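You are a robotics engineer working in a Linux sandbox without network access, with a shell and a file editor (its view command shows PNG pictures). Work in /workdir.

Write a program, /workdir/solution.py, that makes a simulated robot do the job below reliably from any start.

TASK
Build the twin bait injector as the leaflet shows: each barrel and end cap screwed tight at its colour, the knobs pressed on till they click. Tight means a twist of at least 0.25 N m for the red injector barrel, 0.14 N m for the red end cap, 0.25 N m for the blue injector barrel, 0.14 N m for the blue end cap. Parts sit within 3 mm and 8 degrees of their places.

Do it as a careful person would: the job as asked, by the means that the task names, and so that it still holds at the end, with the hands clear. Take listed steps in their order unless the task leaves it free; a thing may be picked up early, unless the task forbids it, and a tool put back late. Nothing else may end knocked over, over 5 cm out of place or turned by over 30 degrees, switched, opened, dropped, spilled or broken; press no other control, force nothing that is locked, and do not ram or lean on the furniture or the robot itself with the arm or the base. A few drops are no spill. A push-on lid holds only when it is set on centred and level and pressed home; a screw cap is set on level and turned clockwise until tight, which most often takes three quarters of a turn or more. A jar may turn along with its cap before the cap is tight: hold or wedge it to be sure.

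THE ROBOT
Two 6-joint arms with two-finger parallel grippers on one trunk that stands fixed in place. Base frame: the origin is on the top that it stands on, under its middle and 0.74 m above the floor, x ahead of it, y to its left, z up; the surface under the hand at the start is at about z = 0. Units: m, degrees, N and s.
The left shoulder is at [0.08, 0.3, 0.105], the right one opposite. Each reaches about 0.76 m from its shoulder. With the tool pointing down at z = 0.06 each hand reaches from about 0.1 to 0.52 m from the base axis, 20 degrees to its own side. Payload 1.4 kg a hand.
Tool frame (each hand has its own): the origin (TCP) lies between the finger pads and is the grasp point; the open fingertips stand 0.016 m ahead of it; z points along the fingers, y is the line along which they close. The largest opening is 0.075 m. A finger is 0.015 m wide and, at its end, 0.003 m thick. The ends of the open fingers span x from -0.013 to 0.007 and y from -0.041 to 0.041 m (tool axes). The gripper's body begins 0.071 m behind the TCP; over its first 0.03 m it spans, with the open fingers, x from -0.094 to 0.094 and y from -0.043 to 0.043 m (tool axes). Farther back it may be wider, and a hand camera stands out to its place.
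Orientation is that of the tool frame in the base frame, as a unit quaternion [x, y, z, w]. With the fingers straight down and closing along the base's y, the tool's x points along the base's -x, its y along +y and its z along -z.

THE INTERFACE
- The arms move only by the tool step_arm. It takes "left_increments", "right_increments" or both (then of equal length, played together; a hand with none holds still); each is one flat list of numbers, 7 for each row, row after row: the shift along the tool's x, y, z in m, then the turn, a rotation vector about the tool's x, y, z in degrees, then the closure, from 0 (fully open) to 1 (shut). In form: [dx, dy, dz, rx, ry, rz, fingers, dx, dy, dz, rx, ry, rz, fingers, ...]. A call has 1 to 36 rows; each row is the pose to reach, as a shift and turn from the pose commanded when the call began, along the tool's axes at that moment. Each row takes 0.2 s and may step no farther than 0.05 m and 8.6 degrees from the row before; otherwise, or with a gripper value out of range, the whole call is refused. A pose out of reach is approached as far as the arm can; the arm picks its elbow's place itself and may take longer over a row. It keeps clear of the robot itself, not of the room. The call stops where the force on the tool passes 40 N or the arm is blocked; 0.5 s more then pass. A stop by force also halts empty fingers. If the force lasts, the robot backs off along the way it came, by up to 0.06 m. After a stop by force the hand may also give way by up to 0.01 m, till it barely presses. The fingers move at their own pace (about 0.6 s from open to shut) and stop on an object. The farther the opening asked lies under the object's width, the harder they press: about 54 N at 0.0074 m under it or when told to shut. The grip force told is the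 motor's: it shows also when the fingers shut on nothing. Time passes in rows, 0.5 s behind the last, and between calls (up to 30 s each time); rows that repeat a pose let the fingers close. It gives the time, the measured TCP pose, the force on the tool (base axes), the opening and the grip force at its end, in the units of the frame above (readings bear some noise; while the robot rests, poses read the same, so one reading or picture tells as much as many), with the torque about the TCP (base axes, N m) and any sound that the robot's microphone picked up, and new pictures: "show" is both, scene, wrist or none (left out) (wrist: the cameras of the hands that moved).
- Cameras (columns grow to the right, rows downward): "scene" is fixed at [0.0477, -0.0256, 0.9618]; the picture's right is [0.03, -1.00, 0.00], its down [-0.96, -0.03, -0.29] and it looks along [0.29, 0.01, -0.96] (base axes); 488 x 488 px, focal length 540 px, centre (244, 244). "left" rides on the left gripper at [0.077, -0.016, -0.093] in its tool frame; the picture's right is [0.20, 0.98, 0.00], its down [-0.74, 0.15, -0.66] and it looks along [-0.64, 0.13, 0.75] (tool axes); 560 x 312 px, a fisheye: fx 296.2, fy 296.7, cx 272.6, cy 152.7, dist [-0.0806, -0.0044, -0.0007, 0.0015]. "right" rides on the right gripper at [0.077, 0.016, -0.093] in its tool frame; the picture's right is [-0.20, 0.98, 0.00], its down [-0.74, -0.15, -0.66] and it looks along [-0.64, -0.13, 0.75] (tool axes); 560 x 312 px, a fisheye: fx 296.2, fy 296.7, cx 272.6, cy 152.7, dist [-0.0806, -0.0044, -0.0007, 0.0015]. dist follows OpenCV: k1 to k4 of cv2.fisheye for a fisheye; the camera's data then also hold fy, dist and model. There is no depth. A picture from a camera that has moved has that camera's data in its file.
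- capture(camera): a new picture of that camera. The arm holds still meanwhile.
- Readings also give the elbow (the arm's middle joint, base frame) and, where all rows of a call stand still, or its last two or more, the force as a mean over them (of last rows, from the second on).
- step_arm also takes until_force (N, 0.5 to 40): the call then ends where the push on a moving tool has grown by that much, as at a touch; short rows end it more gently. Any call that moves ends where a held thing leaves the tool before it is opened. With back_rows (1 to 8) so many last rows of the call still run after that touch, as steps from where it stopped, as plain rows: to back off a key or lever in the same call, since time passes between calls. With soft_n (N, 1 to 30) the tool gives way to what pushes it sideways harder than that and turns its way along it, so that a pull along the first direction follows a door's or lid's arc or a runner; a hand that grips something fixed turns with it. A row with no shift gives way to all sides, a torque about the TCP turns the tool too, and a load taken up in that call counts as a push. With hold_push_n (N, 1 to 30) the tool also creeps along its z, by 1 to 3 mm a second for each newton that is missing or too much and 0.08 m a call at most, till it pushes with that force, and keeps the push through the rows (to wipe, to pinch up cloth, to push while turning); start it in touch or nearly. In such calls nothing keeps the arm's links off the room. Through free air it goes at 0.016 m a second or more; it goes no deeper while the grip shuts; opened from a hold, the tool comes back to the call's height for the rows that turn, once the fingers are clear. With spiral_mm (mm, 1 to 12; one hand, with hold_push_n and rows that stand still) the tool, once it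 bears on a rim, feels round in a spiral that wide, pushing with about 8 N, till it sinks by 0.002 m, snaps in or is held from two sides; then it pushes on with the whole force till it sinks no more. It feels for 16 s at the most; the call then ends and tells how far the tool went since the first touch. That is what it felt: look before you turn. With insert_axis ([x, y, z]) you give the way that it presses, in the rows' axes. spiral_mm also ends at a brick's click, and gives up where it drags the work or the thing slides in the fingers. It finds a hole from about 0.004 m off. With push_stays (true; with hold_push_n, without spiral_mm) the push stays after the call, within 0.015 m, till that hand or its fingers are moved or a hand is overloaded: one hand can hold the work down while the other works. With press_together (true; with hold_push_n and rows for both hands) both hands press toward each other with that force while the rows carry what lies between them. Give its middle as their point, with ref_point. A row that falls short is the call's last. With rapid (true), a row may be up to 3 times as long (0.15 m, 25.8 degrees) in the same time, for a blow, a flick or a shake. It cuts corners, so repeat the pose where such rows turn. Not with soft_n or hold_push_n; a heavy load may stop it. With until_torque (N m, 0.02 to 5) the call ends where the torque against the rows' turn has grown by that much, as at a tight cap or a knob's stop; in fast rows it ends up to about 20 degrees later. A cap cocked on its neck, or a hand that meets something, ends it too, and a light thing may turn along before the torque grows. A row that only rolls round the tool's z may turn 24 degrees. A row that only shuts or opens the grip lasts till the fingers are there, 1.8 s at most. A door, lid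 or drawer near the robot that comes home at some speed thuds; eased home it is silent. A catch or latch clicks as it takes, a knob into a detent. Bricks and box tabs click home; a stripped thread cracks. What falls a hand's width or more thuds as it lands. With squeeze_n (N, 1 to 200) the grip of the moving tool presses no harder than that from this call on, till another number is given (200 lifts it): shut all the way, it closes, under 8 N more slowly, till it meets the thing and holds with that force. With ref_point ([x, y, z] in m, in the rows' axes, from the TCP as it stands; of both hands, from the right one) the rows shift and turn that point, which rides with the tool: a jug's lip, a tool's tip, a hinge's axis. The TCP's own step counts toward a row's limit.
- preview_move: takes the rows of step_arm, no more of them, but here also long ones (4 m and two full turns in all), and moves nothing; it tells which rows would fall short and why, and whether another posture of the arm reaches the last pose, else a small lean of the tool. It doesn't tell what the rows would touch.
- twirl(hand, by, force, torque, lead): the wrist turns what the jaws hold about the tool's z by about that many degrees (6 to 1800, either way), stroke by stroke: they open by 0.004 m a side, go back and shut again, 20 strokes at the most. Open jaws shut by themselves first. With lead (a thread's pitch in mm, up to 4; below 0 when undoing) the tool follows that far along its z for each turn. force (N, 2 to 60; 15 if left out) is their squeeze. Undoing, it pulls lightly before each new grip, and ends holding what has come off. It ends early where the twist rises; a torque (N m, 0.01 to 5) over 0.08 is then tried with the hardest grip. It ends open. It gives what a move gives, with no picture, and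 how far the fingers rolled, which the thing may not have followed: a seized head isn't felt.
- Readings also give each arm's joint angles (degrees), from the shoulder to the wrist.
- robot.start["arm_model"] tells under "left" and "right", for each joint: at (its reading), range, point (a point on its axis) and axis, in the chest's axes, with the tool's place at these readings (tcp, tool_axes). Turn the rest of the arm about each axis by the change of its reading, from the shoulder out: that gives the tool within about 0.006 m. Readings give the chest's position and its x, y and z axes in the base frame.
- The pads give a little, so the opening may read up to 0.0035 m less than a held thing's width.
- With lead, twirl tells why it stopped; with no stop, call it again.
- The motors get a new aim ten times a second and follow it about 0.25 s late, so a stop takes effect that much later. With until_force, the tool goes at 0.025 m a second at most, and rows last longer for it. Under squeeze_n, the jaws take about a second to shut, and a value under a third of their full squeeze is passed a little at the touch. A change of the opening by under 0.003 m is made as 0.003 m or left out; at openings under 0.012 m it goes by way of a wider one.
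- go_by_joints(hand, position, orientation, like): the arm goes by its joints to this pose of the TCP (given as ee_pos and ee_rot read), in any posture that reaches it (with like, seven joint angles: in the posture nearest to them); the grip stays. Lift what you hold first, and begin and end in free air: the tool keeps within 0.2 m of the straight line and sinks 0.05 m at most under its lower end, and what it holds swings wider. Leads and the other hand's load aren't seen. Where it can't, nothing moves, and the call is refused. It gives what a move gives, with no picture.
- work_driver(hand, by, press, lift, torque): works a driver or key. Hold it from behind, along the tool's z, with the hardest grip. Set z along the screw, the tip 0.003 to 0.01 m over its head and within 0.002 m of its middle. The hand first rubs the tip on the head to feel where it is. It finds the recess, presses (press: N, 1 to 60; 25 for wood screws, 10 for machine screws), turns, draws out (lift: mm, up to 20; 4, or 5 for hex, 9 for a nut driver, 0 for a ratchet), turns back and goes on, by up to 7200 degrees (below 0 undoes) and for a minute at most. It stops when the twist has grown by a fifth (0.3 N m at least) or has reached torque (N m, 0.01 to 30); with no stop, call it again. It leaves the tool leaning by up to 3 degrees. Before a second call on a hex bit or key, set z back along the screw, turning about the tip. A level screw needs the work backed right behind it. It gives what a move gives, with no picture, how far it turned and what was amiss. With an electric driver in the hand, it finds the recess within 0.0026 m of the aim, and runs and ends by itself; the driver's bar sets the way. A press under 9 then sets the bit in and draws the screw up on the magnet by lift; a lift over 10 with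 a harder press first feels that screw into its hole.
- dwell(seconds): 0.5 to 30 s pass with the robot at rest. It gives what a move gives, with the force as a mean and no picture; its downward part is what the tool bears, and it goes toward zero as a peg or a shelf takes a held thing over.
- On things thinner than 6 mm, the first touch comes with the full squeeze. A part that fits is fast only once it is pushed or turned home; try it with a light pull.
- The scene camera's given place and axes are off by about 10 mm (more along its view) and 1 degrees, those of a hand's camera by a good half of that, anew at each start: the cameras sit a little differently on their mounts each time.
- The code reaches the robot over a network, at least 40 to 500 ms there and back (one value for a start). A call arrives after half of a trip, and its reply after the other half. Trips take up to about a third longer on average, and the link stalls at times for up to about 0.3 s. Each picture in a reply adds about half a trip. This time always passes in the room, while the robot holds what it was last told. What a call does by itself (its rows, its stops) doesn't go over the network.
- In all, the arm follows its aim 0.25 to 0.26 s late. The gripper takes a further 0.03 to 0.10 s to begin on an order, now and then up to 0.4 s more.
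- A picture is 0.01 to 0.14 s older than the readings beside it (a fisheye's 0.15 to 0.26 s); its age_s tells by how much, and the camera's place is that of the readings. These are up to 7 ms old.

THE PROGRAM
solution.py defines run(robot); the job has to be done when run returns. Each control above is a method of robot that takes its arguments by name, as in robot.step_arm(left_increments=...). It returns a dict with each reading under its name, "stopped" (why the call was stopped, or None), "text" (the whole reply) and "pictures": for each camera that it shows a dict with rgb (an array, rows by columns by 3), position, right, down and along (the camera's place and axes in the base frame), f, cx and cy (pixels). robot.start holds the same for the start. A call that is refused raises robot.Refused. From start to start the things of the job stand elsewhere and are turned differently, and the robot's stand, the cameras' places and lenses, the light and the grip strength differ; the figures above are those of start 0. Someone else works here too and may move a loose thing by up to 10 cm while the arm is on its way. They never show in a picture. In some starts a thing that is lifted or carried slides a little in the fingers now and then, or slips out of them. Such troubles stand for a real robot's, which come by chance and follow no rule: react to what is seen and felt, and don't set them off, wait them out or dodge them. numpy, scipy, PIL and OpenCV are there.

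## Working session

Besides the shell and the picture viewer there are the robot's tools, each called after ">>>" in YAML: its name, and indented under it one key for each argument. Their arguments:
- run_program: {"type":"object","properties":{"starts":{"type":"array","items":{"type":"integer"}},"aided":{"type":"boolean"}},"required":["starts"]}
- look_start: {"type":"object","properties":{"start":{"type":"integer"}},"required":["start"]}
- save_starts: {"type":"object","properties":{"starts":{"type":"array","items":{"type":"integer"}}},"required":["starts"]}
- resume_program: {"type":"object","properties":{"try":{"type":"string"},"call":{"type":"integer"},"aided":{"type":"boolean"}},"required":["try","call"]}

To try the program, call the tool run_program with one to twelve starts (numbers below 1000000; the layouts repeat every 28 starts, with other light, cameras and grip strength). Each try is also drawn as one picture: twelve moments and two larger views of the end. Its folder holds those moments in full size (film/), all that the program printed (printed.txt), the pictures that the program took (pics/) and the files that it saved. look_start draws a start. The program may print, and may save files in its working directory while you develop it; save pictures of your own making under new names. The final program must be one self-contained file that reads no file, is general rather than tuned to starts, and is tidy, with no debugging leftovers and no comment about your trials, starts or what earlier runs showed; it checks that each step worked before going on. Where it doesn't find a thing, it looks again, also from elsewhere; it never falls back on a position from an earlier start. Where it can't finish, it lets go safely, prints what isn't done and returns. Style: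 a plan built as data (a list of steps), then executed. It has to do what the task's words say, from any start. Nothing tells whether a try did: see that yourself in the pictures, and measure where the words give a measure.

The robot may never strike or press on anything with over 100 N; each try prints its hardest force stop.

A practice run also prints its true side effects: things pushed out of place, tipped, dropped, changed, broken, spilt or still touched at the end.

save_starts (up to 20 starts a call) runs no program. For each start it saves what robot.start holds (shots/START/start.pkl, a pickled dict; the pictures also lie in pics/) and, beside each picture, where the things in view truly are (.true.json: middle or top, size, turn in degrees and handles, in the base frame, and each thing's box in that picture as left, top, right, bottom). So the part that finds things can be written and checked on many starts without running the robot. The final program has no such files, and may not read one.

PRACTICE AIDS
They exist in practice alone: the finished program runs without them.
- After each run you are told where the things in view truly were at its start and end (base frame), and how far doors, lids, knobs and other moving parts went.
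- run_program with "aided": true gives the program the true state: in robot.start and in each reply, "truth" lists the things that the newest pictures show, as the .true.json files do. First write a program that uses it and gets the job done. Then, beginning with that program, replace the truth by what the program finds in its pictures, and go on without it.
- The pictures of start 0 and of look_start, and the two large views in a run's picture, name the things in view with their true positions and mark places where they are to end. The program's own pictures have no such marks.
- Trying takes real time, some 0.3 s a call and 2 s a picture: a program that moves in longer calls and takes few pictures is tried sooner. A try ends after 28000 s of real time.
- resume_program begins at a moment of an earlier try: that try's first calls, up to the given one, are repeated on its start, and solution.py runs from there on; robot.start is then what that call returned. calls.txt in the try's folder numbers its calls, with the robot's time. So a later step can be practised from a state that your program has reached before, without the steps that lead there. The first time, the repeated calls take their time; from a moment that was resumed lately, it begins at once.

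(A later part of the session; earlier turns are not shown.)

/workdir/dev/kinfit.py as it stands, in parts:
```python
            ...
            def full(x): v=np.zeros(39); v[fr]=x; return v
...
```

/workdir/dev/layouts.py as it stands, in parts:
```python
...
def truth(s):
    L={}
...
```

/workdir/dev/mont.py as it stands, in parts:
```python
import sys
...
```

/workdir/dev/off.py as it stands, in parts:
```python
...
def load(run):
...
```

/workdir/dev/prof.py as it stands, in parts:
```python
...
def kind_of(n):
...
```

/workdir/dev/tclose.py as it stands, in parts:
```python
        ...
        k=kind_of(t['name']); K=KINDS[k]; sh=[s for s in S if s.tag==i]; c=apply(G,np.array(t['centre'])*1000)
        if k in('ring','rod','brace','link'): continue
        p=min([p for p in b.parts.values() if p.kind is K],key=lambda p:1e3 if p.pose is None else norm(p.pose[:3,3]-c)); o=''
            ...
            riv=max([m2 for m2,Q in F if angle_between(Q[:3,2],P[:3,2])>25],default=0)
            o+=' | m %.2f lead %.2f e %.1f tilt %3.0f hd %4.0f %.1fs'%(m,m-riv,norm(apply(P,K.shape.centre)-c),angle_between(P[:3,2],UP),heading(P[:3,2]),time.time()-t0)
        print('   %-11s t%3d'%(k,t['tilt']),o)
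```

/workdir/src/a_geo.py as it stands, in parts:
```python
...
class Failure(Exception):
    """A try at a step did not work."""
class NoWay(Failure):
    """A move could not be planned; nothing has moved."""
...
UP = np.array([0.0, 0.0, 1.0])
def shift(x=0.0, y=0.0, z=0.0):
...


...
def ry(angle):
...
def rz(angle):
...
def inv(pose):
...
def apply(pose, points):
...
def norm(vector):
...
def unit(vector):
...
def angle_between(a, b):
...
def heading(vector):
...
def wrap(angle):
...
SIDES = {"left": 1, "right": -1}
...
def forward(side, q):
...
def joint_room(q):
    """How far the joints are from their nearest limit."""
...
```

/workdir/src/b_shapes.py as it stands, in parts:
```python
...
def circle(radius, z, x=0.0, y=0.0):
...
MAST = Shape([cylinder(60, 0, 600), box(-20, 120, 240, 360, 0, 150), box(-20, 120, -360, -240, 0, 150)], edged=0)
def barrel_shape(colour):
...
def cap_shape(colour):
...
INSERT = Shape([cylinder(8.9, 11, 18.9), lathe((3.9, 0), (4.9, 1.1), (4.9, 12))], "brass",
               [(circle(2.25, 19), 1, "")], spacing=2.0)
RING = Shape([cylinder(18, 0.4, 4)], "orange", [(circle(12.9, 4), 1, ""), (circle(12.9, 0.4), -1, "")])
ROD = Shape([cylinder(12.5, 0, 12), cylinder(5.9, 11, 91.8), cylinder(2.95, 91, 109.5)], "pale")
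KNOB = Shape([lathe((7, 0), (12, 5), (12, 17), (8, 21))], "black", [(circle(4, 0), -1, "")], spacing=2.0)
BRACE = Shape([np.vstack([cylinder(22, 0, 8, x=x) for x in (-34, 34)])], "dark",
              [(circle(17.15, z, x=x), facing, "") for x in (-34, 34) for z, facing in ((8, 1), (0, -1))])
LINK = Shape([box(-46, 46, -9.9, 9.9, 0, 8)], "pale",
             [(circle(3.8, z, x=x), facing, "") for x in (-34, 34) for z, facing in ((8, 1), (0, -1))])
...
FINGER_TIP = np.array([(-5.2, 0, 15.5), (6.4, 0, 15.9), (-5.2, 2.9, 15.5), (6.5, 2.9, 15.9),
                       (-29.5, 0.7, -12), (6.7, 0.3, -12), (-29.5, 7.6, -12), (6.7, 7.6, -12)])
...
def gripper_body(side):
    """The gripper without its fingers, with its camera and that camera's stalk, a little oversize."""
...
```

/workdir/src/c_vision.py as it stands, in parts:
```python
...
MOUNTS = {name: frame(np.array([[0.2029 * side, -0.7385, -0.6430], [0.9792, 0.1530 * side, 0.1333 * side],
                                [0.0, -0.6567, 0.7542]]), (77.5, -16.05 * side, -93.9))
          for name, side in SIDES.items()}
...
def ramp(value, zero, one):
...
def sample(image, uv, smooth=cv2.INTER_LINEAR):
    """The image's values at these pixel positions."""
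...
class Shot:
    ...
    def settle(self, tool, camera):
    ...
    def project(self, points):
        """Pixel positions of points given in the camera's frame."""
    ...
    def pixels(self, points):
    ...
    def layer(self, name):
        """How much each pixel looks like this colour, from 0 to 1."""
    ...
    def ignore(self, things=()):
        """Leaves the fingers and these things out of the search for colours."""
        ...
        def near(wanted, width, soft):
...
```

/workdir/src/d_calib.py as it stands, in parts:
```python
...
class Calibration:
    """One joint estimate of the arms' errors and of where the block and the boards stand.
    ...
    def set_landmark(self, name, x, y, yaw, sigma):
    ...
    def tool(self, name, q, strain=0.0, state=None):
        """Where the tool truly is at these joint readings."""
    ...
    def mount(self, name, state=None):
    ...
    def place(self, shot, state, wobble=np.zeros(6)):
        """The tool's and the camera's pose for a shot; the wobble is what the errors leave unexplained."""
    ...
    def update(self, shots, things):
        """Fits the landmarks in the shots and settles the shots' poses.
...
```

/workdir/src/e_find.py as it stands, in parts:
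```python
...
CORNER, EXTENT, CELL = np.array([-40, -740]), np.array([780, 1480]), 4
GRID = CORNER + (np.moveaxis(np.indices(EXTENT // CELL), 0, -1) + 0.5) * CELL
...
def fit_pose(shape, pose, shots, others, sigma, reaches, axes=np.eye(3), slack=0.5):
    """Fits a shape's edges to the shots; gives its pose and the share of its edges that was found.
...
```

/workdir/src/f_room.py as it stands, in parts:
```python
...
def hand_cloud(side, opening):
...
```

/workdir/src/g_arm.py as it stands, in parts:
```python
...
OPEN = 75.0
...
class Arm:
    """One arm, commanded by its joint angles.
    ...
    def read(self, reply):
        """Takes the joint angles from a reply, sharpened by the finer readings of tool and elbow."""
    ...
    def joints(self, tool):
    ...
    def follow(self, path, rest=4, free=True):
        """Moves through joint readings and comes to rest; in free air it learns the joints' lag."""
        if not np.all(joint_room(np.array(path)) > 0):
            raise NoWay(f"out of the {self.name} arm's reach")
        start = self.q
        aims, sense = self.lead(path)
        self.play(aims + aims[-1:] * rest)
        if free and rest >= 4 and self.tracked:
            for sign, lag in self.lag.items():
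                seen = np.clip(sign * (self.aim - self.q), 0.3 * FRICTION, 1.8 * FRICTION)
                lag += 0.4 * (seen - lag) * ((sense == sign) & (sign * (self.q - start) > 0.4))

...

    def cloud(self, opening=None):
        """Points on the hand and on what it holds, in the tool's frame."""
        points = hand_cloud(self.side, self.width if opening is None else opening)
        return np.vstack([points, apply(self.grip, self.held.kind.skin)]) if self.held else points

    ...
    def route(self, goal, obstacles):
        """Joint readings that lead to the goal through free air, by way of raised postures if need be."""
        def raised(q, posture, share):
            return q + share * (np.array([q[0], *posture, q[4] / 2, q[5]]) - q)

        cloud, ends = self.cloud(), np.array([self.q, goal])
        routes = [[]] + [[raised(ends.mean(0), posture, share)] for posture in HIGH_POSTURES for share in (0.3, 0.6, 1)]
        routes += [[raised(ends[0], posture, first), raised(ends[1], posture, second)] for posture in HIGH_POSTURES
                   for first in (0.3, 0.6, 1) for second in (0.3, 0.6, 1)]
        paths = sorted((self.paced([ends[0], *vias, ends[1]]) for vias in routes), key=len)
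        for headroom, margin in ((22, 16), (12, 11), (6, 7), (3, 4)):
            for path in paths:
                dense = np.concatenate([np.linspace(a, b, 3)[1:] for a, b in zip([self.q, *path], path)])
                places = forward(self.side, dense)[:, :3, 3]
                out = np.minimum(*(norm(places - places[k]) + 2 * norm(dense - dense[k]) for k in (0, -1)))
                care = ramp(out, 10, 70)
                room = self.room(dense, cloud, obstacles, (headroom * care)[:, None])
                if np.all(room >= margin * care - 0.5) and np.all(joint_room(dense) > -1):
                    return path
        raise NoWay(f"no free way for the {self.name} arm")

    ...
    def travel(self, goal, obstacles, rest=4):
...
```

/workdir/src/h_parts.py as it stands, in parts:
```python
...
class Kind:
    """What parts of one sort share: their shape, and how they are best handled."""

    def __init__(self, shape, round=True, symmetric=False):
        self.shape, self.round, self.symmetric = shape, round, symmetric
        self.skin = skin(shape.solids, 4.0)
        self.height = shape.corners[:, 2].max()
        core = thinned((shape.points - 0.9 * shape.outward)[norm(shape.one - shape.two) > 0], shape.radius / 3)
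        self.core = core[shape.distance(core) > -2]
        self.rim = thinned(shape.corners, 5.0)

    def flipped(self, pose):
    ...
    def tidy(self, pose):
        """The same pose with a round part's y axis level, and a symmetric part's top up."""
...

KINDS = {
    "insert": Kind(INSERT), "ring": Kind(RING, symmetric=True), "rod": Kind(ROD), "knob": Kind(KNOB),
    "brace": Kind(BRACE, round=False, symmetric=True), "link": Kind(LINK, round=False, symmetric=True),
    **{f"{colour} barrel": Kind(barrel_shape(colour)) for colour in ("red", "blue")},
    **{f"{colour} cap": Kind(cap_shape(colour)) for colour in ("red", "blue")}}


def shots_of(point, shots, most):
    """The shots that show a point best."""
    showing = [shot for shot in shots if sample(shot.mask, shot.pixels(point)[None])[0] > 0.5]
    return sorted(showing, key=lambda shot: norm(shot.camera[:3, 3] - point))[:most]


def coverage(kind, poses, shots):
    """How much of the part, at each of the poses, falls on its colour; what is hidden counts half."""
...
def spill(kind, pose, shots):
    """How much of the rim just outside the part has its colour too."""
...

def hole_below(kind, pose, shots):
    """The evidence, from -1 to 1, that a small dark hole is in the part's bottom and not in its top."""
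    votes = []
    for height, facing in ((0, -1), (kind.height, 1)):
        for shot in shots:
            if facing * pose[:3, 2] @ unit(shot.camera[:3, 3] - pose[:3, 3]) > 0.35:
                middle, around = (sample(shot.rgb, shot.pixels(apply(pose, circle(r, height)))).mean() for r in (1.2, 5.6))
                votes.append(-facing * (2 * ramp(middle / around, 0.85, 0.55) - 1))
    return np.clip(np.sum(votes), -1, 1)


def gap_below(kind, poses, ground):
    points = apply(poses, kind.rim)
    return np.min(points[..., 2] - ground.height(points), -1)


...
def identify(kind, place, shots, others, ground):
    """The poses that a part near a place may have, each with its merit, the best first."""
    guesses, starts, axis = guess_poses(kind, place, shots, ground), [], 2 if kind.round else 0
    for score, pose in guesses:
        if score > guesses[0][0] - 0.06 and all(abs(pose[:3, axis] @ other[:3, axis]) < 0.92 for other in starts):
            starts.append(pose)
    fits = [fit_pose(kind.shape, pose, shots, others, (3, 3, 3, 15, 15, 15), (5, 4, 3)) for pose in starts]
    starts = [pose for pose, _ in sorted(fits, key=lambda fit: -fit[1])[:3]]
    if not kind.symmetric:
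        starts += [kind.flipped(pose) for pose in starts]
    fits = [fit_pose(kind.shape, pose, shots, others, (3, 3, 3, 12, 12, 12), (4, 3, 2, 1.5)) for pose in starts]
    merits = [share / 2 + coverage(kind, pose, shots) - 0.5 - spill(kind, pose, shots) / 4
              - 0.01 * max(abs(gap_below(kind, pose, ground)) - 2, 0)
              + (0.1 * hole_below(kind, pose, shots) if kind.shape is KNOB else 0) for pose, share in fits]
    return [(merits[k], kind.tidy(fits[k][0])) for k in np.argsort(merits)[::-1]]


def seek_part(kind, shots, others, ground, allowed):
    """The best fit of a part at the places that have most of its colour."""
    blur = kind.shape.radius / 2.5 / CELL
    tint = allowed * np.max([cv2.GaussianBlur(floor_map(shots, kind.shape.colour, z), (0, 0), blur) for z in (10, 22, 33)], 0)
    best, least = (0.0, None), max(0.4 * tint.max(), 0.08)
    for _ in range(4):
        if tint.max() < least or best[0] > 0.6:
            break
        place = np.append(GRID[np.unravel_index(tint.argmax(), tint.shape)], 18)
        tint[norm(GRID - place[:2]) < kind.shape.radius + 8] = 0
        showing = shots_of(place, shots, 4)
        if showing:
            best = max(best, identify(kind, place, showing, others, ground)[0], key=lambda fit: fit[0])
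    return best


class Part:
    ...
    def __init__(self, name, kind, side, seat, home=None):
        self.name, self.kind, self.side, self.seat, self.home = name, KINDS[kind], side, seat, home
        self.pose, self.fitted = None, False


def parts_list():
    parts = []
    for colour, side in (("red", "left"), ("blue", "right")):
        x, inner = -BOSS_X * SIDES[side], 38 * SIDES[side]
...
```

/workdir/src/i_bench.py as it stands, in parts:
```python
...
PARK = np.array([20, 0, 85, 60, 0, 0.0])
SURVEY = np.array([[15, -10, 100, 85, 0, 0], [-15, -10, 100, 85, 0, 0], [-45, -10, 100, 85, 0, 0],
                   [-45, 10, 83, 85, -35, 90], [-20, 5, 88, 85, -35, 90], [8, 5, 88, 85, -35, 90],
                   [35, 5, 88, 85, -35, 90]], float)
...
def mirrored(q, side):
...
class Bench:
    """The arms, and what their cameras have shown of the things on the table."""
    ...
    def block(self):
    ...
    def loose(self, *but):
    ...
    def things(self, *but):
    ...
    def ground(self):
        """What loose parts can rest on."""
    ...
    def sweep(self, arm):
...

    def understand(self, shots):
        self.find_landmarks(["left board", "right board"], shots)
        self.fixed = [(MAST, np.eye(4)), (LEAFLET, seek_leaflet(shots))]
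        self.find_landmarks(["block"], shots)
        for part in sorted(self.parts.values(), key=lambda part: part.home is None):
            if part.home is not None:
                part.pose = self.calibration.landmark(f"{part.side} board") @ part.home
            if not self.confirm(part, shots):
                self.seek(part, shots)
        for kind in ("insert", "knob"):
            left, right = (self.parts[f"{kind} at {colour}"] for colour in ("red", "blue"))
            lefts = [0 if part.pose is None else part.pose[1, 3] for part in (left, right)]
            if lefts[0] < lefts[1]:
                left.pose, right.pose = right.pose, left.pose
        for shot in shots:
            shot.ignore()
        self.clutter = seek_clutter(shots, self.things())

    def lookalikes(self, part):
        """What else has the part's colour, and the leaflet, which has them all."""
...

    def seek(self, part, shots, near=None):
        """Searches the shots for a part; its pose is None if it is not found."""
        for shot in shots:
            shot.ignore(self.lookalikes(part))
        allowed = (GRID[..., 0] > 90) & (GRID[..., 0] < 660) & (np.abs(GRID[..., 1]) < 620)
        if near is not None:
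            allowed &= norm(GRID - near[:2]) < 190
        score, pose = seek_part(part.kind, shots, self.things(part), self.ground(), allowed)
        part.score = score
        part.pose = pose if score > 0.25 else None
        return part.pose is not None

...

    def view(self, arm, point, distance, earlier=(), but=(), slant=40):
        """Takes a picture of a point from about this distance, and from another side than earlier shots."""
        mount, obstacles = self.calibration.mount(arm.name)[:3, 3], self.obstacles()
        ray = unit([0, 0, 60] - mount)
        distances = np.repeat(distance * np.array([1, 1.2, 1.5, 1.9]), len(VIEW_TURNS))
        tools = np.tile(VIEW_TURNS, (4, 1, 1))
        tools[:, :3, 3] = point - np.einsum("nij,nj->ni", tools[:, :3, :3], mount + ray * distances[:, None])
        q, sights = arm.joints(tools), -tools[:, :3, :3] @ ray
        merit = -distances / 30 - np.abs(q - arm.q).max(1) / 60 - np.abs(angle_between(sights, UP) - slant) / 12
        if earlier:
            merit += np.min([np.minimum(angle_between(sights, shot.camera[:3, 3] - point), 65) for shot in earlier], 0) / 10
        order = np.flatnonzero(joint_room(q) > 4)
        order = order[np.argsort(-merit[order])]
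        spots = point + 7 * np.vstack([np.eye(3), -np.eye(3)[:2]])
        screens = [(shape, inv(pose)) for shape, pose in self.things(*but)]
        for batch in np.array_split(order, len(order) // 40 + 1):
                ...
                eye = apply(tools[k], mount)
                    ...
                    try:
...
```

```bash
cd /workdir && python3 - <<'E'
p='src/h_parts.py'; t=open(p).read()
a=t.index('def hole_below('); b=t.index('def gap_below(')
t=t[:a]+'''def hole_votes(kind, pose, shots, end, around):
    """Votes for a small hole in the top (end 1) or the bottom (end -1), and none in the other end."""
    for height, facing in ((0, -1), (kind.height, 1)):
        for shot in shots:
            if facing * pose[:3, 2] @ unit(shot.camera[:3, 3] - pose[:3, 3]) > 0.35:
                middle, face = (np.median(sample(shot.rgb, shot.pixels(apply(pose, circle(r, height)))), 0) for r in (1.2, around))
                yield end * facing * (2 * ramp(norm(middle - face) / norm(face), 0.15, 0.45) - 1)


def collar_votes(kind, pose, shots):
    """Votes for a barrel's collar being nearer to its bottom than to its top."""
    for shot in shots:
        across = unit(np.cross(UP, apply(inv(pose), shot.camera[:3, 3])))
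        for side in (17.9, -17.9):
            uv = shot.pixels(apply(pose, side * across + np.array([[31, 33, 35], [54, 52, 50]])[..., None] * UP))
            lower, upper = sample(shot.layer(kind.shape.colour), uv).mean(1)
            yield (lower - upper) * sample(shot.mask, uv).min()


def right_way_up(kind, pose, shots):
    """The evidence, from -1 to 1, that the part's ends are not the other way round."""
    if kind.name == "barrel":
        return np.clip(sum(collar_votes(kind, pose, shots)), -1, 1)
    holes = {"knob": (-1, 5.6), "cap": (1, 12)}
    return np.clip(sum(hole_votes(kind, pose, shots, *holes[kind.name])), -1, 1) if kind.name in holes else 0.0


'''+t[b:]
a=t.index('    fits = [fit_pose(kind.shape, pose, shots, others, (3, 3, 3, 15'); b=t.index('def seek_part(')
t=t[:a]+'''    fits = [fit_pose(kind.shape, pose, shots, others, (3, 3, 3, 15, 15, 15), (5, 4, 3, 2, 1.5)) for pose in starts]
    if not kind.symmetric:
        fits += [fit_pose(kind.shape, kind.flipped(pose), shots, others, (3, 3, 3, 12, 12, 12), (4, 3, 2, 1.5))
                 for pose, _ in sorted(fits, key=lambda fit: -fit[1])[:5]]
    merits = [share / 2 + coverage(kind, pose, shots) - 0.5 - spill(kind, pose, shots) / 4
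              - 0.01 * max(abs(gap_below(kind, pose, ground)) - 2, 0) + 0.08 * right_way_up(kind, pose, shots)
              - 0.05 * ramp(np.abs(angle_between(pose[:3, 2], UP) - kind.rests).min(), 4, 12) for pose, share in fits]
    return [(merits[k], kind.tidy(fits[k][0])) for k in np.argsort(merits)[::-1]]


'''+t[b:]
t=t.replace('''    def __init__(self, shape, round=True, symmetric=False):
        self.shape, self.round, self.symmetric = shape, round, symmetric
''','''    def __init__(self, name, shape, lying=None, round=True, symmetric=False):
        self.name, self.shape, self.round, self.symmetric = name, shape, round, symmetric
        self.rests = np.array([0, 180] + ([lying] if lying else []))
''')
a=t.index('KINDS = {'); b=t.index('def shots_of(')
t=t[:a]+'''KINDS = {
    "insert": Kind("insert", INSERT, 68), "ring": Kind("ring", RING, symmetric=True), "rod": Kind("rod", ROD, 94),
    "knob": Kind("knob", KNOB, 90), "brace": Kind("brace", BRACE, round=False, symmetric=True),
    "link": Kind("link", LINK, round=False, symmetric=True),
    **{f"{colour} barrel": Kind("barrel", barrel_shape(colour), 94) for colour in ("red", "blue")},
    **{f"{colour} cap": Kind("cap", cap_shape(colour)) for colour in ("red", "blue")}}


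'''+t[b:]
t=t.replace('''    for score, pose in guesses:
        if score > guesses[0][0] - 0.06 and all(abs(pose[:3, axis] @ other[:3, axis]) < 0.92 for other in starts):''','''    for score, pose in sorted(guesses, key=lambda guess: abs(guess[1][2, 2]) < 0.9999):
        if score > guesses[0][0] - 0.06 and all(abs(pose[:3, axis] @ other[:3, axis]) < 0.92 for other in starts):''')
open(p,'w').write(t)
E
sed -i "s/m %.2f lead %.2f e/m %.2f lead %.2f up %.1f e/; s/%(m,m-riv,/%(m,m-riv,right_way_up(K,P,sh[:n]),/; s/if k in('ring','rod','brace','link')/if k in('ring','rod','brace','link','insert')/" dev/tclose.py; python3 dev/tclose.py
```

```text
013_start13 14.3s
  red_barrel 0.67; red_cap 0.86; ring_red 0.82; rod_red 0.86; blue_barrel 0.37 [e23.2 t57/0]; blue_cap 0.70; ring_blue 0.77; rod_blue 0.83; brace 0.92; link 0.86; insert_red 0.54; knob_red 0.73 [e1.3 t68/90]; insert_blue 0.52 [e5.6 t3/0]; knob_blue 0.70
   red barrel  t  0  | m 0.86 lead 0.33 up 1.0 e 1.3 tilt   0 hd  113 0.1s | m 0.76 lead 0.37 up 1.0 e 1.2 tilt   0 hd -132 0.2s
   red cap     t  0  | m 0.78 lead 0.18 up 1.0 e 1.5 tilt   1 hd  168 0.1s | m 0.77 lead 0.22 up 1.0 e 1.4 tilt   1 hd  151 0.2s
   knob        t 90  | m 0.75 lead 0.24 up 1.0 e 1.2 tilt  90 hd   77 0.6s | m 0.75 lead 0.24 up 1.0 e 1.1 tilt  90 hd   77 0.8s
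   blue barrel t  0  | m 0.63 lead 0.22 up 1.0 e 2.0 tilt   0 hd  163 0.2s | m 0.72 lead 0.37 up 1.0 e 1.7 tilt   0 hd  122 0.2s
   blue cap    t  0  | m 0.80 lead 0.27 up 1.0 e 1.8 tilt   1 hd  107 0.1s | m 0.76 lead 0.25 up 1.0 e 1.8 tilt   1 hd  113 0.1s
   knob        t180  | m 0.74 lead 0.23 up 1.0 e 1.1 tilt 180 hd  150 0.5s | m 0.75 lead 0.26 up 1.0 e 1.1 tilt 180 hd -104 0.8s
014_start0 15.7s
  red_barrel 0.69; red_cap 0.80; ring_red 0.78; rod_red 0.88; blue barrel MISSING 0.23; blue_cap 0.74; ring_blue 0.83; rod_blue 0.87; brace 0.94; link 0.87; insert_red 0.53; knob_red 0.67 [e0.9 t57/81]; insert_blue 0.45; knob_blue 0.87
   red barrel  t 94  | m 0.77 lead 0.20 up 1.0 e 0.7 tilt  94 hd   46 0.1s | m 0.81 lead 0.22 up 1.0 e 0.7 tilt  94 hd   46 0.1s
   red cap     t  0  | m 0.84 lead 0.26 up 1.0 e 0.7 tilt   0 hd  118 0.1s | m 0.80 lead 0.22 up 1.0 e 0.9 tilt   1 hd  127 0.1s
   knob        t 81  | m 0.46 lead 0.00 up 1.0 e 1.0 tilt  97 hd -157 0.5s | m 0.65 lead 0.15 up 1.0 e 1.0 tilt  82 hd  -75 0.8s
   blue barrel t  0  | m 0.60 lead 0.26 up 1.0 e 1.5 tilt   0 hd   94 0.3s | m 0.61 lead 0.27 up 1.0 e 1.3 tilt   0 hd  136 0.3s
   blue cap    t  0  | m 0.71 lead 0.20 up 1.0 e 1.5 tilt   1 hd  143 0.1s | m 0.77 lead 0.22 up 1.0 e 1.4 tilt   1 hd  154 0.1s
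   knob        t  0  | m 0.80 lead 0.22 up 1.0 e 1.1 tilt   1 hd   54 0.6s | m 0.84 lead 0.26 up 1.0 e 0.8 tilt   0 hd   68 0.8s
014_start3 15.0s
  red_barrel 0.59; red_cap 0.82; ring_red 0.85; rod_red 0.89; blue_barrel 0.78; blue_cap 0.73; ring_blue 0.74; rod_blue 0.78; brace 0.88; link 0.83; insert_red 0.56; knob_red 0.52 [e3.0 t100/0]; insert_blue 0.39 [e3.9 t68/180]; knob_blue 0.52 [e2.0 t96/0]
   red barrel  t 94  | m 0.65 lead 0.30 up 1.0 e 0.9 tilt  94 hd -124 0.2s | m 0.69 lead 0.27 up 1.0 e 0.9 tilt  94 hd -124 0.1s
   red cap     t  0  | m 0.82 lead 0.19 up 1.0 e 1.3 tilt   0 hd   91 0.1s | m 0.81 lead 0.19 up 1.0 e 1.2 tilt   1 hd   88 0.1s
   knob        t  0  | m 0.81 lead 0.23 up 1.0 e 0.5 tilt   1 hd  -64 0.4s | m 0.85 lead 0.26 up 1.0 e 0.3 tilt   0 hd  -64 0.7s
   blue barrel t 94  | m 0.86 lead 0.35 up 1.0 e 2.7 tilt  93 hd  172 0.1s | m 0.83 lead 0.30 up 1.0 e 2.5 tilt  93 hd  172 0.1s
   blue cap    t  0  | m 0.72 lead 0.18 up 1.0 e 1.3 tilt   0 hd  114 0.1s | m 0.74 lead 0.23 up 1.0 e 1.3 tilt   0 hd  126 0.2s
   knob        t  0  | m 0.90 lead 0.19 up 1.0 e 1.3 tilt   0 hd    9 0.5s | m 0.91 lead 0.26 up 1.0 e 1.3 tilt   0 hd  -12 0.7s
014_start24 14.3s
  red_barrel 0.69; red_cap 0.87; ring_red 0.85; rod_red 0.89; blue_barrel 0.79; blue_cap 0.66; ring_blue 0.58; rod_blue 0.88; brace 0.91; link 0.99; insert_red 0.60 [e9.2 t2/0]; knob_red 0.83 [e1.3 t86/0]; insert_blue 0.38; knob_blue 0.45
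   red barrel  t  0  | m 0.83 lead 0.31 up 1.0 e 1.8 tilt   0 hd  116 0.1s | m 0.74 lead 0.29 up 1.0 e 1.8 tilt   0 hd  158 0.2s
   red cap     t  0  | m 0.84 lead 0.22 up 1.0 e 2.3 tilt   0 hd  132 0.1s | m 0.84 lead 0.24 up 1.0 e 1.9 tilt   0 hd   98 0.1s
   knob        t  0  | m 0.87 lead 0.21 up 1.0 e 1.2 tilt   0 hd   33 0.5s | m 0.84 lead 0.20 up 1.0 e 1.4 tilt   0 hd  -40 0.7s
   blue barrel t 96  | m 0.80 lead 0.23 up 1.0 e 1.4 tilt  96 hd -134 0.1s | m 0.83 lead 0.27 up 1.0 e 1.6 tilt  96 hd -134 0.1s
   blue cap    t 22  | m 0.50 lead 0.15 up 1.0 e 3.0 tilt  41 hd  -60 0.1s | m 0.78 lead 0.26 up 1.0 e 1.6 tilt  22 hd  -87 0.2s
   knob        t 90  | m 0.82 lead 0.29 up 1.0 e 0.9 tilt  90 hd  -97 0.5s | m 0.81 lead 0.27 up 1.0 e 0.8 tilt  90 hd  -97 0.8s
```

```bash
cd /workdir && cat > dev/cover.py <<'E'
exec(open('/workdir/dev/off.py').read())
cal,S,D=load('014_start0'); cal=Calibration()
X,Y=np.mgrid[110:680:20,-620:621:20]; P=np.stack([X,Y,15+0*X],-1).astype(float)
sh={n:[s for s in S if s.name==n][0] for n in SIDES}
for n,s in sh.items(): s.opening=75; s.settle(*cal.place(s,cal.state)); s.ignore()
def w(q):
    o=[]
    for n,s in sh.items():
        cam=cal.tool(n,mirrored(q,SIDES[n]))@cal.mount(n); m=np.minimum.reduce([sample(s.mask,s.project(apply(inv(cam),P+d))) for d in ([15,0,0],[-15,0,0],[0,15,0],[0,-15,0])])
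        d=cam[:3,3]-P; o.append(m*np.clip(330/norm(d),0,1)**2*np.clip(d[...,2]/norm(d)/.7,0,1)**2)
    return o[0]+o[1]
C=[]
for q1 in range(-50,56,10):
  for q2,q3 in ((-25,110),(-10,100),(-10,85),(5,88),(20,75),(20,90),(35,65),(-25,125)):
    for q4 in (85,70):
      for q5,q6 in ((0,0),(-35,90),(35,-90),(-20,45),(20,-45),(0,90),(0,-90),(-20,90),(20,-90),(-35,110),(35,-110)):
        q=np.array([q1,q2,q3,q4,q5,q6],float); T=forward(1,q); pts=apply(T,hand_cloud(1,75))
        if pts[:,2].min()>150 and pts[:,0].max()<470 and pts[:,1].min()>20: C.append(q)
print(len(C)); W=np.array([w(q) for q in C])
imp=((X>160)&(X<630)&(abs(Y)<540)&~((X>520)&(abs(Y)<150)))*.8+.2
f=lambda t:np.sum(imp*(1-np.exp(-t/1.2)),(-1,-2))/imp.sum()
def show(t):
    for r in t[::-2,::-2]: print(''.join(str(min(9,int(v+.3))) for v in r))
t=sum(w(q) for q in SURVEY); print(f(t)); show(t)
N=10; sel=[]
for it in range(N*4):
    if len(sel)==N: sel.pop(0)
    sel.append(int(np.argmax(f(W[sel].sum(0)+W))))
t=W[sel].sum(0); print(f(t)); show(t); print(np.array(sorted([list(C[k]) for k in sel],key=lambda q:(q[5],q[0]))).astype(int).tolist())
E
python3 dev/cover.py
```

```text
948
0.7389355528054344
00011110110110011001101101111000
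01111111111111111111111111111110
11111111111122111122111111111111
01111111111222122122211111111110
11111111122221222212222111111111
00001121222223222232222212110000
00011121233333222233333212111000
00011343455533233233555434311000
00012335556655444455665553321000
01112344556655655655665544321110
01123333334455577555443333332110
01122200011355766755311000222110
01111000011235677653211000011110
01110000011124577542111000001110
01100000011223466432111000000110
0.9301130564144797
11112222212111111111121222221111
12222222232222211222223222222221
11224333332221222212223333342211
11334443444222222222244434443311
11223334434431333313343443332211
11224443445432222223454434442211
11244435565443333334456553444211
11344454666644344344666645444311
11234454455654555545655445443211
01344444554455444455445544444310
01345446664444433444446664454310
02343344344544333344544344334320
02333443333343333334333334433320
12222223333233333332233332222221
12221111221122233222112211112221
[[-30, 5, 88, 85, 35, -110], [-10, 5, 88, 85, 35, -110], [0, -10, 100, 85, 35, -110], [10, -25, 110, 85, 35, -110], [-20, 5, 88, 85, -20, 45], [-10, 5, 88, 85, -20, 45], [10, -10, 100, 70, -35, 110], [20, -10, 100, 70, -35, 110], [30, -25, 110, 85, -35, 110], [40, 5, 88, 70, -35, 110]]
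```

```bash
cd /workdir && python3 - <<'E'
p='src/i_bench.py'; t=open(p).read()
a=t.index('SURVEY = '); b=t.index('LEANS = ')
t=t[:a]+'''SURVEY = np.array([[40, 5, 88, 70, -35, 110], [30, -25, 110, 85, -35, 110], [15, -10, 100, 70, -35, 110],
                   [-8, 5, 88, 85, -20, 45], [-22, 5, 88, 85, -20, 45], [-30, -10, 100, 85, 0, 0],
                   [-30, 5, 88, 85, 35, -110], [-10, 5, 88, 85, 35, -110], [5, -18, 105, 85, 35, -110],
                   [10, -10, 100, 85, 0, 0]], float)
'''+t[b:]
t=t.replace('''    def view(self, arm, point''','''    def nearest_arm(self, point):
        return self.arms["left" if point[1] > 0 else "right"]

    def park(self, arm):
        goal = mirrored(PARK, arm.side)
        if np.abs(arm.aim - goal).max() > 3:
            arm.travel(goal, self.obstacles(), rest=0)

    def use(self, arm):
        """Gets the other arm out of this one's way."""
        for other in self.arms.values():
            if other is not arm:
                self.park(other)
        return arm

    def inspect(self, part):
        """Looks at a part from several sides until its pose is beyond doubt; gives the shots."""
        kind, shots, place = part.kind, [], part.centre
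        arm = self.use(self.nearest_arm(place))
        for slant in (50, 50, 20, 55, 40):
            shots.append(self.view(arm, place, 120 + kind.shape.radius, shots, [part], slant))
            shots[-1].ignore(self.lookalikes(part))
            if len(shots) > 1:
                fits = identify(kind, place, shots[-4:], self.things(part), self.ground())
                merit, pose = fits[0]
                rival = max([other for other, odd in fits if angle_between(odd[:3, 2], pose[:3, 2]) > 25], default=0)
                log("inspect", part.name, len(shots), merit, rival, pose[:3, 3], angle_between(pose[:3, 2], UP), heading(pose[:3, 2]))
                if merit > 0.62 - 0.03 * len(shots) and merit - rival > 0.21 - 0.035 * len(shots):
                    part.pose = pose
                    return shots
                if merit < 0.25:
                    break
                place = apply(pose, kind.shape.centre)
        part.pose = None
        return shots

    def locate(self, part):
        """Makes sure of where a part lies, and searches for it if it is not where it was."""
        shots, wrong = [], []
        for _ in range(5):
            if part.pose is None and not (shots and self.seek(part, shots, wrong)):
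                self.resurvey()
                shots = []
                if not self.seek(part, self.overview, wrong[1:]):
                    continue
            wrong.append(part.centre)
            shots = self.inspect(part)
            if part.pose is not None:
                return
        raise Failure(f"the {part.name} was not found")

    def view(self, arm, point''')
t=t.replace('''    def seek(self, part, shots, near=None):''','''    def seek(self, part, shots, wrong=()):''').replace('''        if near is not None:
            allowed &= norm(GRID - near[:2]) < 190
''','''        for place in wrong:
            allowed &= norm(GRID - place[:2]) > 10
''')
t=t.replace('''    def understand(self''','''    def resurvey(self):
        for arm in self.arms.values():
            self.park(arm)
        self.overview = [shot for arm in self.arms.values() for shot in self.sweep(arm)]
        self.calibration.update(self.overview, self.loose())

    def understand(self''')
open(p,'w').write(t)

p='src/h_parts.py'; t=open(p).read()
t=t.replace('''        self.pose, self.fitted = None, False
''','''        self.pose, self.fitted = None, False

    @property
    def centre(self):
        return apply(self.pose, self.kind.shape.centre)
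''')
open(p,'w').write(t)

p='src/g_arm.py'; t=open(p).read()
t=t.replace('''    def cloud(self, opening=None):''','''    def raised(self, tool, rise):
        """The pose so much higher, leaning outward as far as the arm needs to reach it."""
        outward = rz(heading(tool[:3, 3] - [60, 300 * self.side, 0]))
        pivot = shift(*tool[:3, 3]) @ outward
        poses = shift(z=rise) @ pivot @ ry(-np.arange(0, 60, 2.0)) @ inv(pivot) @ tool
        room = joint_room(self.joints(poses))
        return poses[np.argmax(np.minimum(room, 2.5))]

    def rise(self, height, step=10.0, rest=0):
        """Goes straight up to a height of the tool, leaning outward where it has to."""
        tool = self.tool
        rises = np.linspace(0, height - tool[2, 3], int(max(height - tool[2, 3], 0) / step) + 3)[1:]
        if rises[-1] > 1:
            path = self.joints(np.array([self.raised(tool, rise) for rise in rises]))
            self.follow(path[np.cumprod(joint_room(path) > 0) > 0], rest)

    def cloud(self, opening=None):''')
t=t.replace('''        def raised(q, posture, share):''','''        def high(q, posture, share):''').replace("[[raised(ends.mean","[[high(ends.mean").replace("[[raised(ends[0], posture, first), raised(ends[1]","[[high(ends[0], posture, first), high(ends[1]")
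t=t.replace('''        if not np.all(joint_room(np.array(path)) > 0):''','''        if not len(path) or not np.all(joint_room(np.array(path)) > 0):''')
open(p,'w').write(t)
E
cat > src/j_grips.py <<'E'


# ---------------------------------------------------------------- choosing grips

PAD = ConvexHull([(-5.2, 15.5), (6.5, 15.8), (6.7, -60), (-70, -60)]).equations
PAD_POINTS = [(0.5, 6), (0.5, 11), (-4, 9), (3, 12)]
HAND_CORNERS = {side: np.vstack([solid[ConvexHull(solid).vertices][::1 if len(solid) < 30 else 6] for solid in gripper_body(side)])
                for side in (1, -1)}


class Handling:
    """How parts of a kind are gripped and fitted.

    Bands are the (radius, from, to) of the stretches that the fingers can press on. The part
    enters its seat from `entry` above it and is let go `drop` above it, held with the tool at
    most `tilt` off its axis.
    """

    def __init__(self, bands, squeeze, entry, tilt, drop=0.0, step=2.0):
        self.bands, self.squeeze, self.entry, self.tilt, self.drop, self.step = bands, squeeze, entry, tilt, drop, step


HANDLING = {
    "insert": Handling([(8.9, 11, 19), (4.9, 1, 11)], 15, entry=11, tilt=45, drop=3),
    "ring": Handling([(18, 0.4, 4)], 5, entry=15, tilt=20, drop=5, step=1.0),
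    "barrel": Handling([(19.2, 29.6, 41.7), (16.35, 0, 29.6), (16.35, 41.7, 85)], 30, entry=11, tilt=0, step=6.0),
    "brace": Handling([(22, 0, 8)], 25, entry=43, tilt=20),
    "rod": Handling([(12.5, 0, 12), (5.9, 12, 92)], 25, entry=66, tilt=40, step=8.0),
    "cap": Handling([(20.8, 0.4, 16)], 20, entry=54, tilt=30),
    "link": Handling([(9.9, 0, 8)], 25, entry=18, tilt=30),
    "knob": Handling([(12, 5, 17)], 30, entry=10, tilt=35)}


def inside_pad(points):
    """How far points in the tool's frame lie within the outline of a finger."""
    return -np.max(points[..., [0, 2]] @ PAD[:, :2].T + PAD[:, 2], -1)


def grip_options(kind):
    """The sound ways to hold a part: its poses in the tool's frame, the widths, the tilts and the merits."""
    handling, options = HANDLING[kind.name], []
    tilts = np.arange(-50, 51, 5) if kind.symmetric else np.arange(-175, 181, 5)
    for radius, low, high in handling.bands:
        heights = np.arange(low + 0.25, high, 0.5)
        wider = [[x * np.sqrt(r * r - radius * radius), 0, z] for r, z0, z1 in handling.bands if r > radius
                 for x in np.linspace(-1, 1, 7) for z in (z0, z1)]
        for x, z in PAD_POINTS:
            for height in np.arange(high + 2, low - 2.1, -handling.step):
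                grips = shift(x, 0, z) @ ry(180 + tilts) @ shift(z=-height)
                line = apply(grips, heights[:, None] * UP)
                contact = 0.5 * np.sum((inside_pad(line) > 1) & (line[..., 2] > -10), 1)
                sound = (contact >= min(4, 0.7 * (high - low))) & (apply(grips, kind.rim)[..., 2].min(1) > -58)
                if wider:
                    sound &= inside_pad(apply(grips, wider)).max(1) < -2
                merits = (3 * np.minimum(contact / min(high - low, 16), 1) - abs(height - kind.shape.centre[2]) / 60
                          - norm(np.array([x - 0.5, z - 8])) / 8)
                options.append((grips[sound], np.full(sound.sum(), 2 * radius), tilts[sound], merits[sound]))
    return [np.concatenate(column) for column in zip(*options)]


class Station:
    """A pose in which an arm is to take or leave a part, coming from `rise` above it."""

    def __init__(self, arm, kind, pose, obstacles, rise, watch=False):
        self.arm, self.obstacles, self.rise, self.watch = arm, obstacles, rise, watch
        self.poses = pose @ rz(np.arange(0, 360, 10 if kind.round else 180))

    def promise(self, grips, widths):
        """For each grip and each spin of the part, the merit of the arm's posture; minus infinity for none."""
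        tools = self.poses @ inv(grips)[:, None]
        merits = np.full(tools.shape[:2], -np.inf)
        grip, spin = np.nonzero(tools[..., 2, 2] < -0.45)
        tips = apply(tools[grip, spin], HAND_CORNERS[self.arm.side])
        free = np.all(tips[..., 2] > self.obstacles.height(tips) + 3, 1)
        grip, spin = grip[free], spin[free]
        for side in (1, -1):
            tips = apply(tools[grip, spin] @ shift(y=side * (widths[grip] / 2 + 1.5)), FINGER_TIP * [1, 0, 1])
            free = np.all(tips[..., 2] > self.obstacles.height(tips) + 1, 1)
            grip, spin = grip[free], spin[free]
        tools = tools[grip, spin]
        q = self.arm.joints(np.stack([tools, shift(z=self.rise) @ tools]))
        room = np.minimum(joint_room(q), q[..., 2] - 28).min(0)
        merit = -np.maximum(12 - room, 0) / 5 - (1 + tools[:, 2, 2]) * 3 - np.abs(q[0, :, 5]) / 200
        if self.watch:
            slant = angle_between(apply(tools, MOUNTS[self.arm.name][:3, 3]) - self.poses[0, :3, 3], UP)
            merit -= np.maximum(np.abs(slant - 45) - 12, 0) / 6
        merits[grip, spin] = np.where(room > 3, merit, -np.inf)
        return merits

    def best(self, grip, width, promise):
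        """The merit, the part's pose and the jaws' opening of the best way to be here with this grip."""
        best = (-np.inf, None, None)
        spins = np.argsort(-promise)[:np.sum(np.isfinite(promise))]
        for gap, loss in ((8, 0.0), (5, 0.6), (3, 2.0)):
            spins = spins[promise[spins] - loss > best[0]]
            if len(spins):
                q, opening = self.arm.joints(self.poses[spins] @ inv(grip)), min(width + 2 * gap, OPEN)
                room = self.arm.room(q, hand_cloud(self.arm.side, opening), self.obstacles, 0.8)
                merits = promise[spins] - loss - np.interp(room, [0, 1, 2, 4, 7, 11], [1e3, 5, 2.5, 1, 0.3, 0])
                if merits.max() > max(best[0], -100):
                    best = merits.max(), self.poses[spins[merits.argmax()]], opening
        return best


class Transfer:
    """A way for an arm to carry a part from one station to another."""

    def __init__(self, merit=-np.inf, arm=None, grip=None, width=None, source=None, sink=None):
        self.merit, self.arm, self.grip, self.width, self.source, self.sink = merit, arm, grip, width, source, sink


def best_transfer(options, source, sink, to_beat=-np.inf):
    grips, widths, _, merits = options
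    from_here = source.promise(grips, widths)
    kept = np.isfinite(from_here.max(1))
    grips, widths, merits, from_here = grips[kept], widths[kept], merits[kept], from_here[kept]
    to_there = sink.promise(grips, widths)
    bounds, best = merits + from_here.max(1) + to_there.max(1), Transfer()
    for k in np.argsort(-bounds)[:150]:
        if bounds[k] <= max(best.merit + 0.2, to_beat):
            break
        taking = source.best(grips[k], widths[k], from_here[k])
        if merits[k] + taking[0] + to_there[k].max() > best.merit:
            merit = merits[k] + taking[0] + sink.best(grips[k], widths[k], to_there[k])[0]
            if merit > best.merit:
                best = Transfer(merit, source.arm, grips[k], widths[k], taking[1:], sink)
    return best


def free_spots(arm, obstacles, count):
    """Places on the bare table that have room around them and are handy for the arm."""
    room = cv2.distanceTransform((obstacles.height(GRID) < 1).astype(np.uint8), cv2.DIST_L2, 5) * CELL
    away = GRID - [60, 300 * arm.side]
    merit = np.minimum(room, 75) / 15 - np.abs(norm(away) - 300) / 60 - np.maximum(np.abs(heading(away)) - 45, 0) / 20
    merit[(room < 35) | (GRID[..., 0] < 140) | (np.abs(GRID[..., 1]) > 520) | (GRID[..., 1] * arm.side < 0)] = -np.inf
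    spots = []
    while len(spots) < count and np.isfinite(merit.max()):
        spots.append(GRID[np.unravel_index(merit.argmax(), merit.shape)])
        merit[norm(GRID - spots[-1]) < 90] = -np.inf
    return spots


def resting(kind, spot, way, tilt):
    """The pose of a part just above a spot on the table."""
    pose = shift(*spot) @ rz(way) @ ry(tilt) @ shift(*-kind.shape.centre)
    return shift(z=0.5 - apply(pose, kind.shape.corners)[:, 2].min()) @ pose


def plan_transfer(bench, part):
    """The next move of a part: to its seat if a grip serves for that, else to a better pose on the table."""
    kind, handling, obstacles = part.kind, HANDLING[part.kind.name], bench.obstacles(part)
    grips, widths, tilts, merits = options = grip_options(kind)
    upright = np.abs(tilts) <= handling.tilt
    fitting = grips[upright], widths[upright], tilts[upright], (merits - np.abs(tilts) / 25)[upright]
    seat, best = shift(z=handling.drop) @ bench.block @ part.seat, Transfer()
    arms = sorted(bench.arms.values(), key=lambda arm: -arm.side * part.centre[1])
    sources = [Station(arm, kind, part.pose, obstacles, 25) for arm in arms]
    for source in sources:
        sink = Station(source.arm, kind, seat, obstacles, handling.entry - handling.drop + 8, watch=True)
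        best = max(best, best_transfer(fitting, source, sink, best.merit + 1), key=lambda transfer: transfer.merit)
    best.final = True
    for tilt, ways, loss in ((0, (0,) if kind.round else (0, 60, 120), 5), (90, range(0, 360, 45) if not kind.symmetric else (), 9)):
        for source in sources:
            for spot in free_spots(source.arm, obstacles, 3):
                for way in ways if best.merit < 2 - loss else ():
                    sink = Station(source.arm, kind, resting(kind, spot, way, tilt), obstacles, 25)
                    onward = 0.0
                    if tilt:
                        steep = np.abs(tilts) <= 50
                        onward = np.max(sink.promise(grips[steep], widths[steep])) + 1
                    transfer = best_transfer(options, source, sink, best.merit + loss - onward)
                    transfer.merit, transfer.final = transfer.merit + onward - loss, False
                    best = max(best, transfer, key=lambda transfer: transfer.merit)
    if best.arm is None:
        raise NoWay(f"no grip was found for the {part.name}")
    return best
E
cat > dev/tplan.py <<'E'
exec(open('/workdir/dev/off.py').read())
from layouts import truth
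use('prof')
def log(*a): pass
def fake(s,moved=True):
    b=Bench.__new__(Bench); cal=b.calibration=Calibration(); b.parts=parts_list(); b.fixed=[(MAST,np.eye(4))]; b.clutter=np.zeros(EXTENT,np.float32); b.arms={}
    for n in SIDES:
        a=Arm.__new__(Arm); a.name,a.side,a.calibration,a.held=n,SIDES[n],cal,None; b.arms[n]=a
    T=[t for t in truth(s) if 'size' in t]; rng=np.random.default_rng(s)
    for t in T:
        c=np.array(t['centre'])*1000; n=t['name']
        if 'block' in n: cal.set_landmark('block',*c[:2],t['yaw'],(1,1,1))
        if 'brace' in n or 'link' in n: P=shift(*c[:2])@rz(t['yaw'])@shift(y=92); cal.set_landmark('left board' if 'brace' in n else 'right board',*P[:2,3],t['yaw'],(1,1,1))
    if len(cal.known)<3: return None
    for p in b.parts.values():
        ts=sorted([t for t in T if KINDS.get(kind_of(t['name'])) is p.kind],key=lambda t:-t['centre'][1]*SIDES[p.side])
        if not ts: continue
        t=ts[0]; way=t['yaw']+(90*rng.choice([-1,1]) if p.kind.round else 0)
        p.pose=shift(*np.array(t['centre'])*1000)@rz(way)@ry(t['tilt'])@shift(*-p.kind.shape.centre)
    if moved: cal.set_landmark('block',200,0,-90,(1,1,1))
    return b
ORDER=['insert at red','insert at blue','ring at red','ring at blue','red barrel','blue barrel','brace','rod at red','rod at blue','red cap','blue cap','link','knob at red','knob at blue']
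if __name__=='__main__':
  for k,K in KINDS.items(): print(k,len(grip_options(K)[0]),end='; ')
  for s in map(int,sys.argv[1:]):
    b=fake(s); print('\nstart',s)
    if b is None: continue
    for n in ORDER:
        p=b.parts[n]; o='  %-14s t%3.0f'%(n,angle_between(p.pose[:3,2],UP))
        for it in range(4):
            t0=time.time()
            try: tr=plan_transfer(b,p)
            except NoWay as e: o+=' NOWAY'; break
            g=tr.grip; th=wrap(np.degrees(np.arctan2(g[0,2],g[2,2]))-180)
            o+=' | %s m%.1f th%.0f h%.0f op%.0f/%.0f %s %.1fs'%(tr.arm.name[0],tr.merit,th,(inv(g)@[0,0,8,1])[2],tr.source[1],tr.width,'seat' if tr.final else 'to %s t%.0f'%(tr.sink.poses[0,:2,3].round(),angle_between(tr.sink.poses[0,:3,2],UP)),time.time()-t0)
            if tr.final: break
            p.pose=tr.sink.poses[0]
        p.pose=b.block@p.seat; print(o)
E
python3 dev/tplan.py 0 13 25
```

```text
insert 1810; ring 590; rod 2133; knob 2294; brace 501; link 501; red barrel 2435; blue barrel 2435; red cap 2672; blue cap 2672; 
start 0
  insert at red  t  0 | l m2.0 th5 h18 op34/18 seat 0.9s
  insert at blue t  0 | r m2.3 th0 h17 op34/18 seat 0.6s
  ring at red    t  0 | l m2.3 th0 h4 op52/36 seat 0.3s
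  ring at blue   t  0 | r m2.3 th0 h4 op52/36 seat 0.3s
  red barrel     t 94 | l m-6.8 th-100 h38 op54/38 to [308. 536.] t90 3.8s | l m-4.4 th-45 h36 op54/38 to [278. 506.] t0 1.3s | l m2.2 th0 h30 op54/38 seat 0.2s
  blue barrel    t  0 | r m2.1 th0 h30 op54/38 seat 0.2s
  brace          t  0 | l m1.7 th10 h2 op60/44 seat 0.1s
  rod at red     t  0 | l m0.9 th20 h81 op28/12 seat 0.7s
  rod at blue    t  0 | r m0.9 th20 h81 op28/12 seat 0.7s
  red cap        t  0 | l m1.0 th15 h11 op58/42 seat 0.4s
  blue cap       t  0 | r m0.9 th15 h11 op58/42 seat 0.4s
  link           t  0 | r m0.8 th15 h4 op36/20 seat 0.1s
  knob at red    t 81 | r m-4.6 th-40 h13 op40/24 to [ 278. -506.] t0 0.8s | r m1.5 th20 h11 op40/24 seat 0.5s
  knob at blue   t  0 | r m1.6 th15 h11 op40/24 seat 0.6s

start 13
  insert at red  t 67 | l m-3.9 th-35 h13 op34/18 to [358. 334.] t0 0.5s | l m2.6 th0 h17 op34/18 seat 0.5s
  insert at blue t  0 | r m2.5 th0 h17 op34/18 seat 0.5s
  ring at red    t  0 | l m2.3 th0 h4 op52/36 seat 0.3s
  ring at blue   t  0 | r m2.3 th0 h4 op52/36 seat 0.3s
  red barrel     t  0 | l m1.7 th0 h30 op54/38 seat 0.2s
  blue barrel    t  0 | r m2.0 th0 h30 op54/38 seat 0.2s
  brace          t  0 | l m1.8 th10 h2 op60/44 seat 0.1s
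  rod at red     t  0 | l m0.9 th20 h81 op28/12 seat 0.7s
  rod at blue    t  0 | r m0.9 th20 h81 op28/12 seat 0.6s
  red cap        t  0 | l m0.5 th15 h11 op58/42 seat 0.4s
  blue cap       t  0 | r m0.9 th15 h11 op58/42 seat 0.4s
  link           t  0 | r m0.9 th15 h4 op36/20 seat 0.1s
  knob at red    t 90 | r m-5.9 th-45 h17 op40/24 to [ 326. -246.] t0 0.5s | r m1.5 th20 h11 op40/24 seat 0.5s
  knob at blue   t180 | r m-12.3 th135 h3 op40/24 to [ 322. -164.] t90 9.0s | l m-5.8 th-45 h17 op40/24 to [358. 334.] t0 0.5s | l m1.5 th20 h11 op40/24 seat 0.5s

start 25
  insert at red  t  0 | l m2.4 th0 h17 op34/18 seat 0.5s
  insert at blue t 67 | r m-6.1 th-40 h14 op34/18 to [ 278. -506.] t0 1.9s | r m2.6 th0 h17 op34/18 seat 0.5s
  ring at red    t  0 | l m2.3 th0 h4 op52/36 seat 0.3s
  ring at blue   t  0 | r m2.3 th0 h4 op52/36 seat 0.3s
  red barrel     t 94 | l m-4.9 th-50 h36 op54/38 to [278. 506.] t0 1.1s | l m2.2 th0 h30 op54/38 seat 0.2s
  blue barrel    t 94 | r m-4.8 th55 h56 op49/33 to [ 278. -506.] t0 1.1s | r m2.1 th0 h30 op54/38 seat 0.2s
  brace          t  0 | l m1.8 th10 h2 op60/44 seat 0.1s
  rod at red     t  0 | l m0.9 th20 h81 op28/12 seat 0.6s
  rod at blue    t  0 | r m0.9 th20 h81 op28/12 seat 0.6s
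  red cap        t  0 | l m0.9 th15 h11 op58/42 seat 0.4s
  blue cap       t  0 | r m0.7 th15 h11 op58/42 seat 0.3s
  link           t  0 | r m0.8 th15 h4 op36/20 seat 0.1s
  knob at red    t180 | r m-10.8 th135 h3 op40/24 to [ 327. -429.] t90 9.0s | r m-6.5 th-90 h12 op40/24 to [ 285. -513.] t90 1.6s | r m-5.7 th-45 h17 op40/24 to [ 278. -506.] t0 0.5s | r m1.5 th20 h11 op40/24 seat 0.5s
  knob at blue   t 51 | l m-3.7 th45 h13 op40/24 to [278. 506.] t0 2.1s | l m1.5 th20 h11 op40/24 seat 0.5s/workdir/src/j_grips.py:171: RuntimeWarning: invalid value encountered in scalar subtract
  transfer = best_transfer(options, source, sink, best.merit + loss - onward)
```

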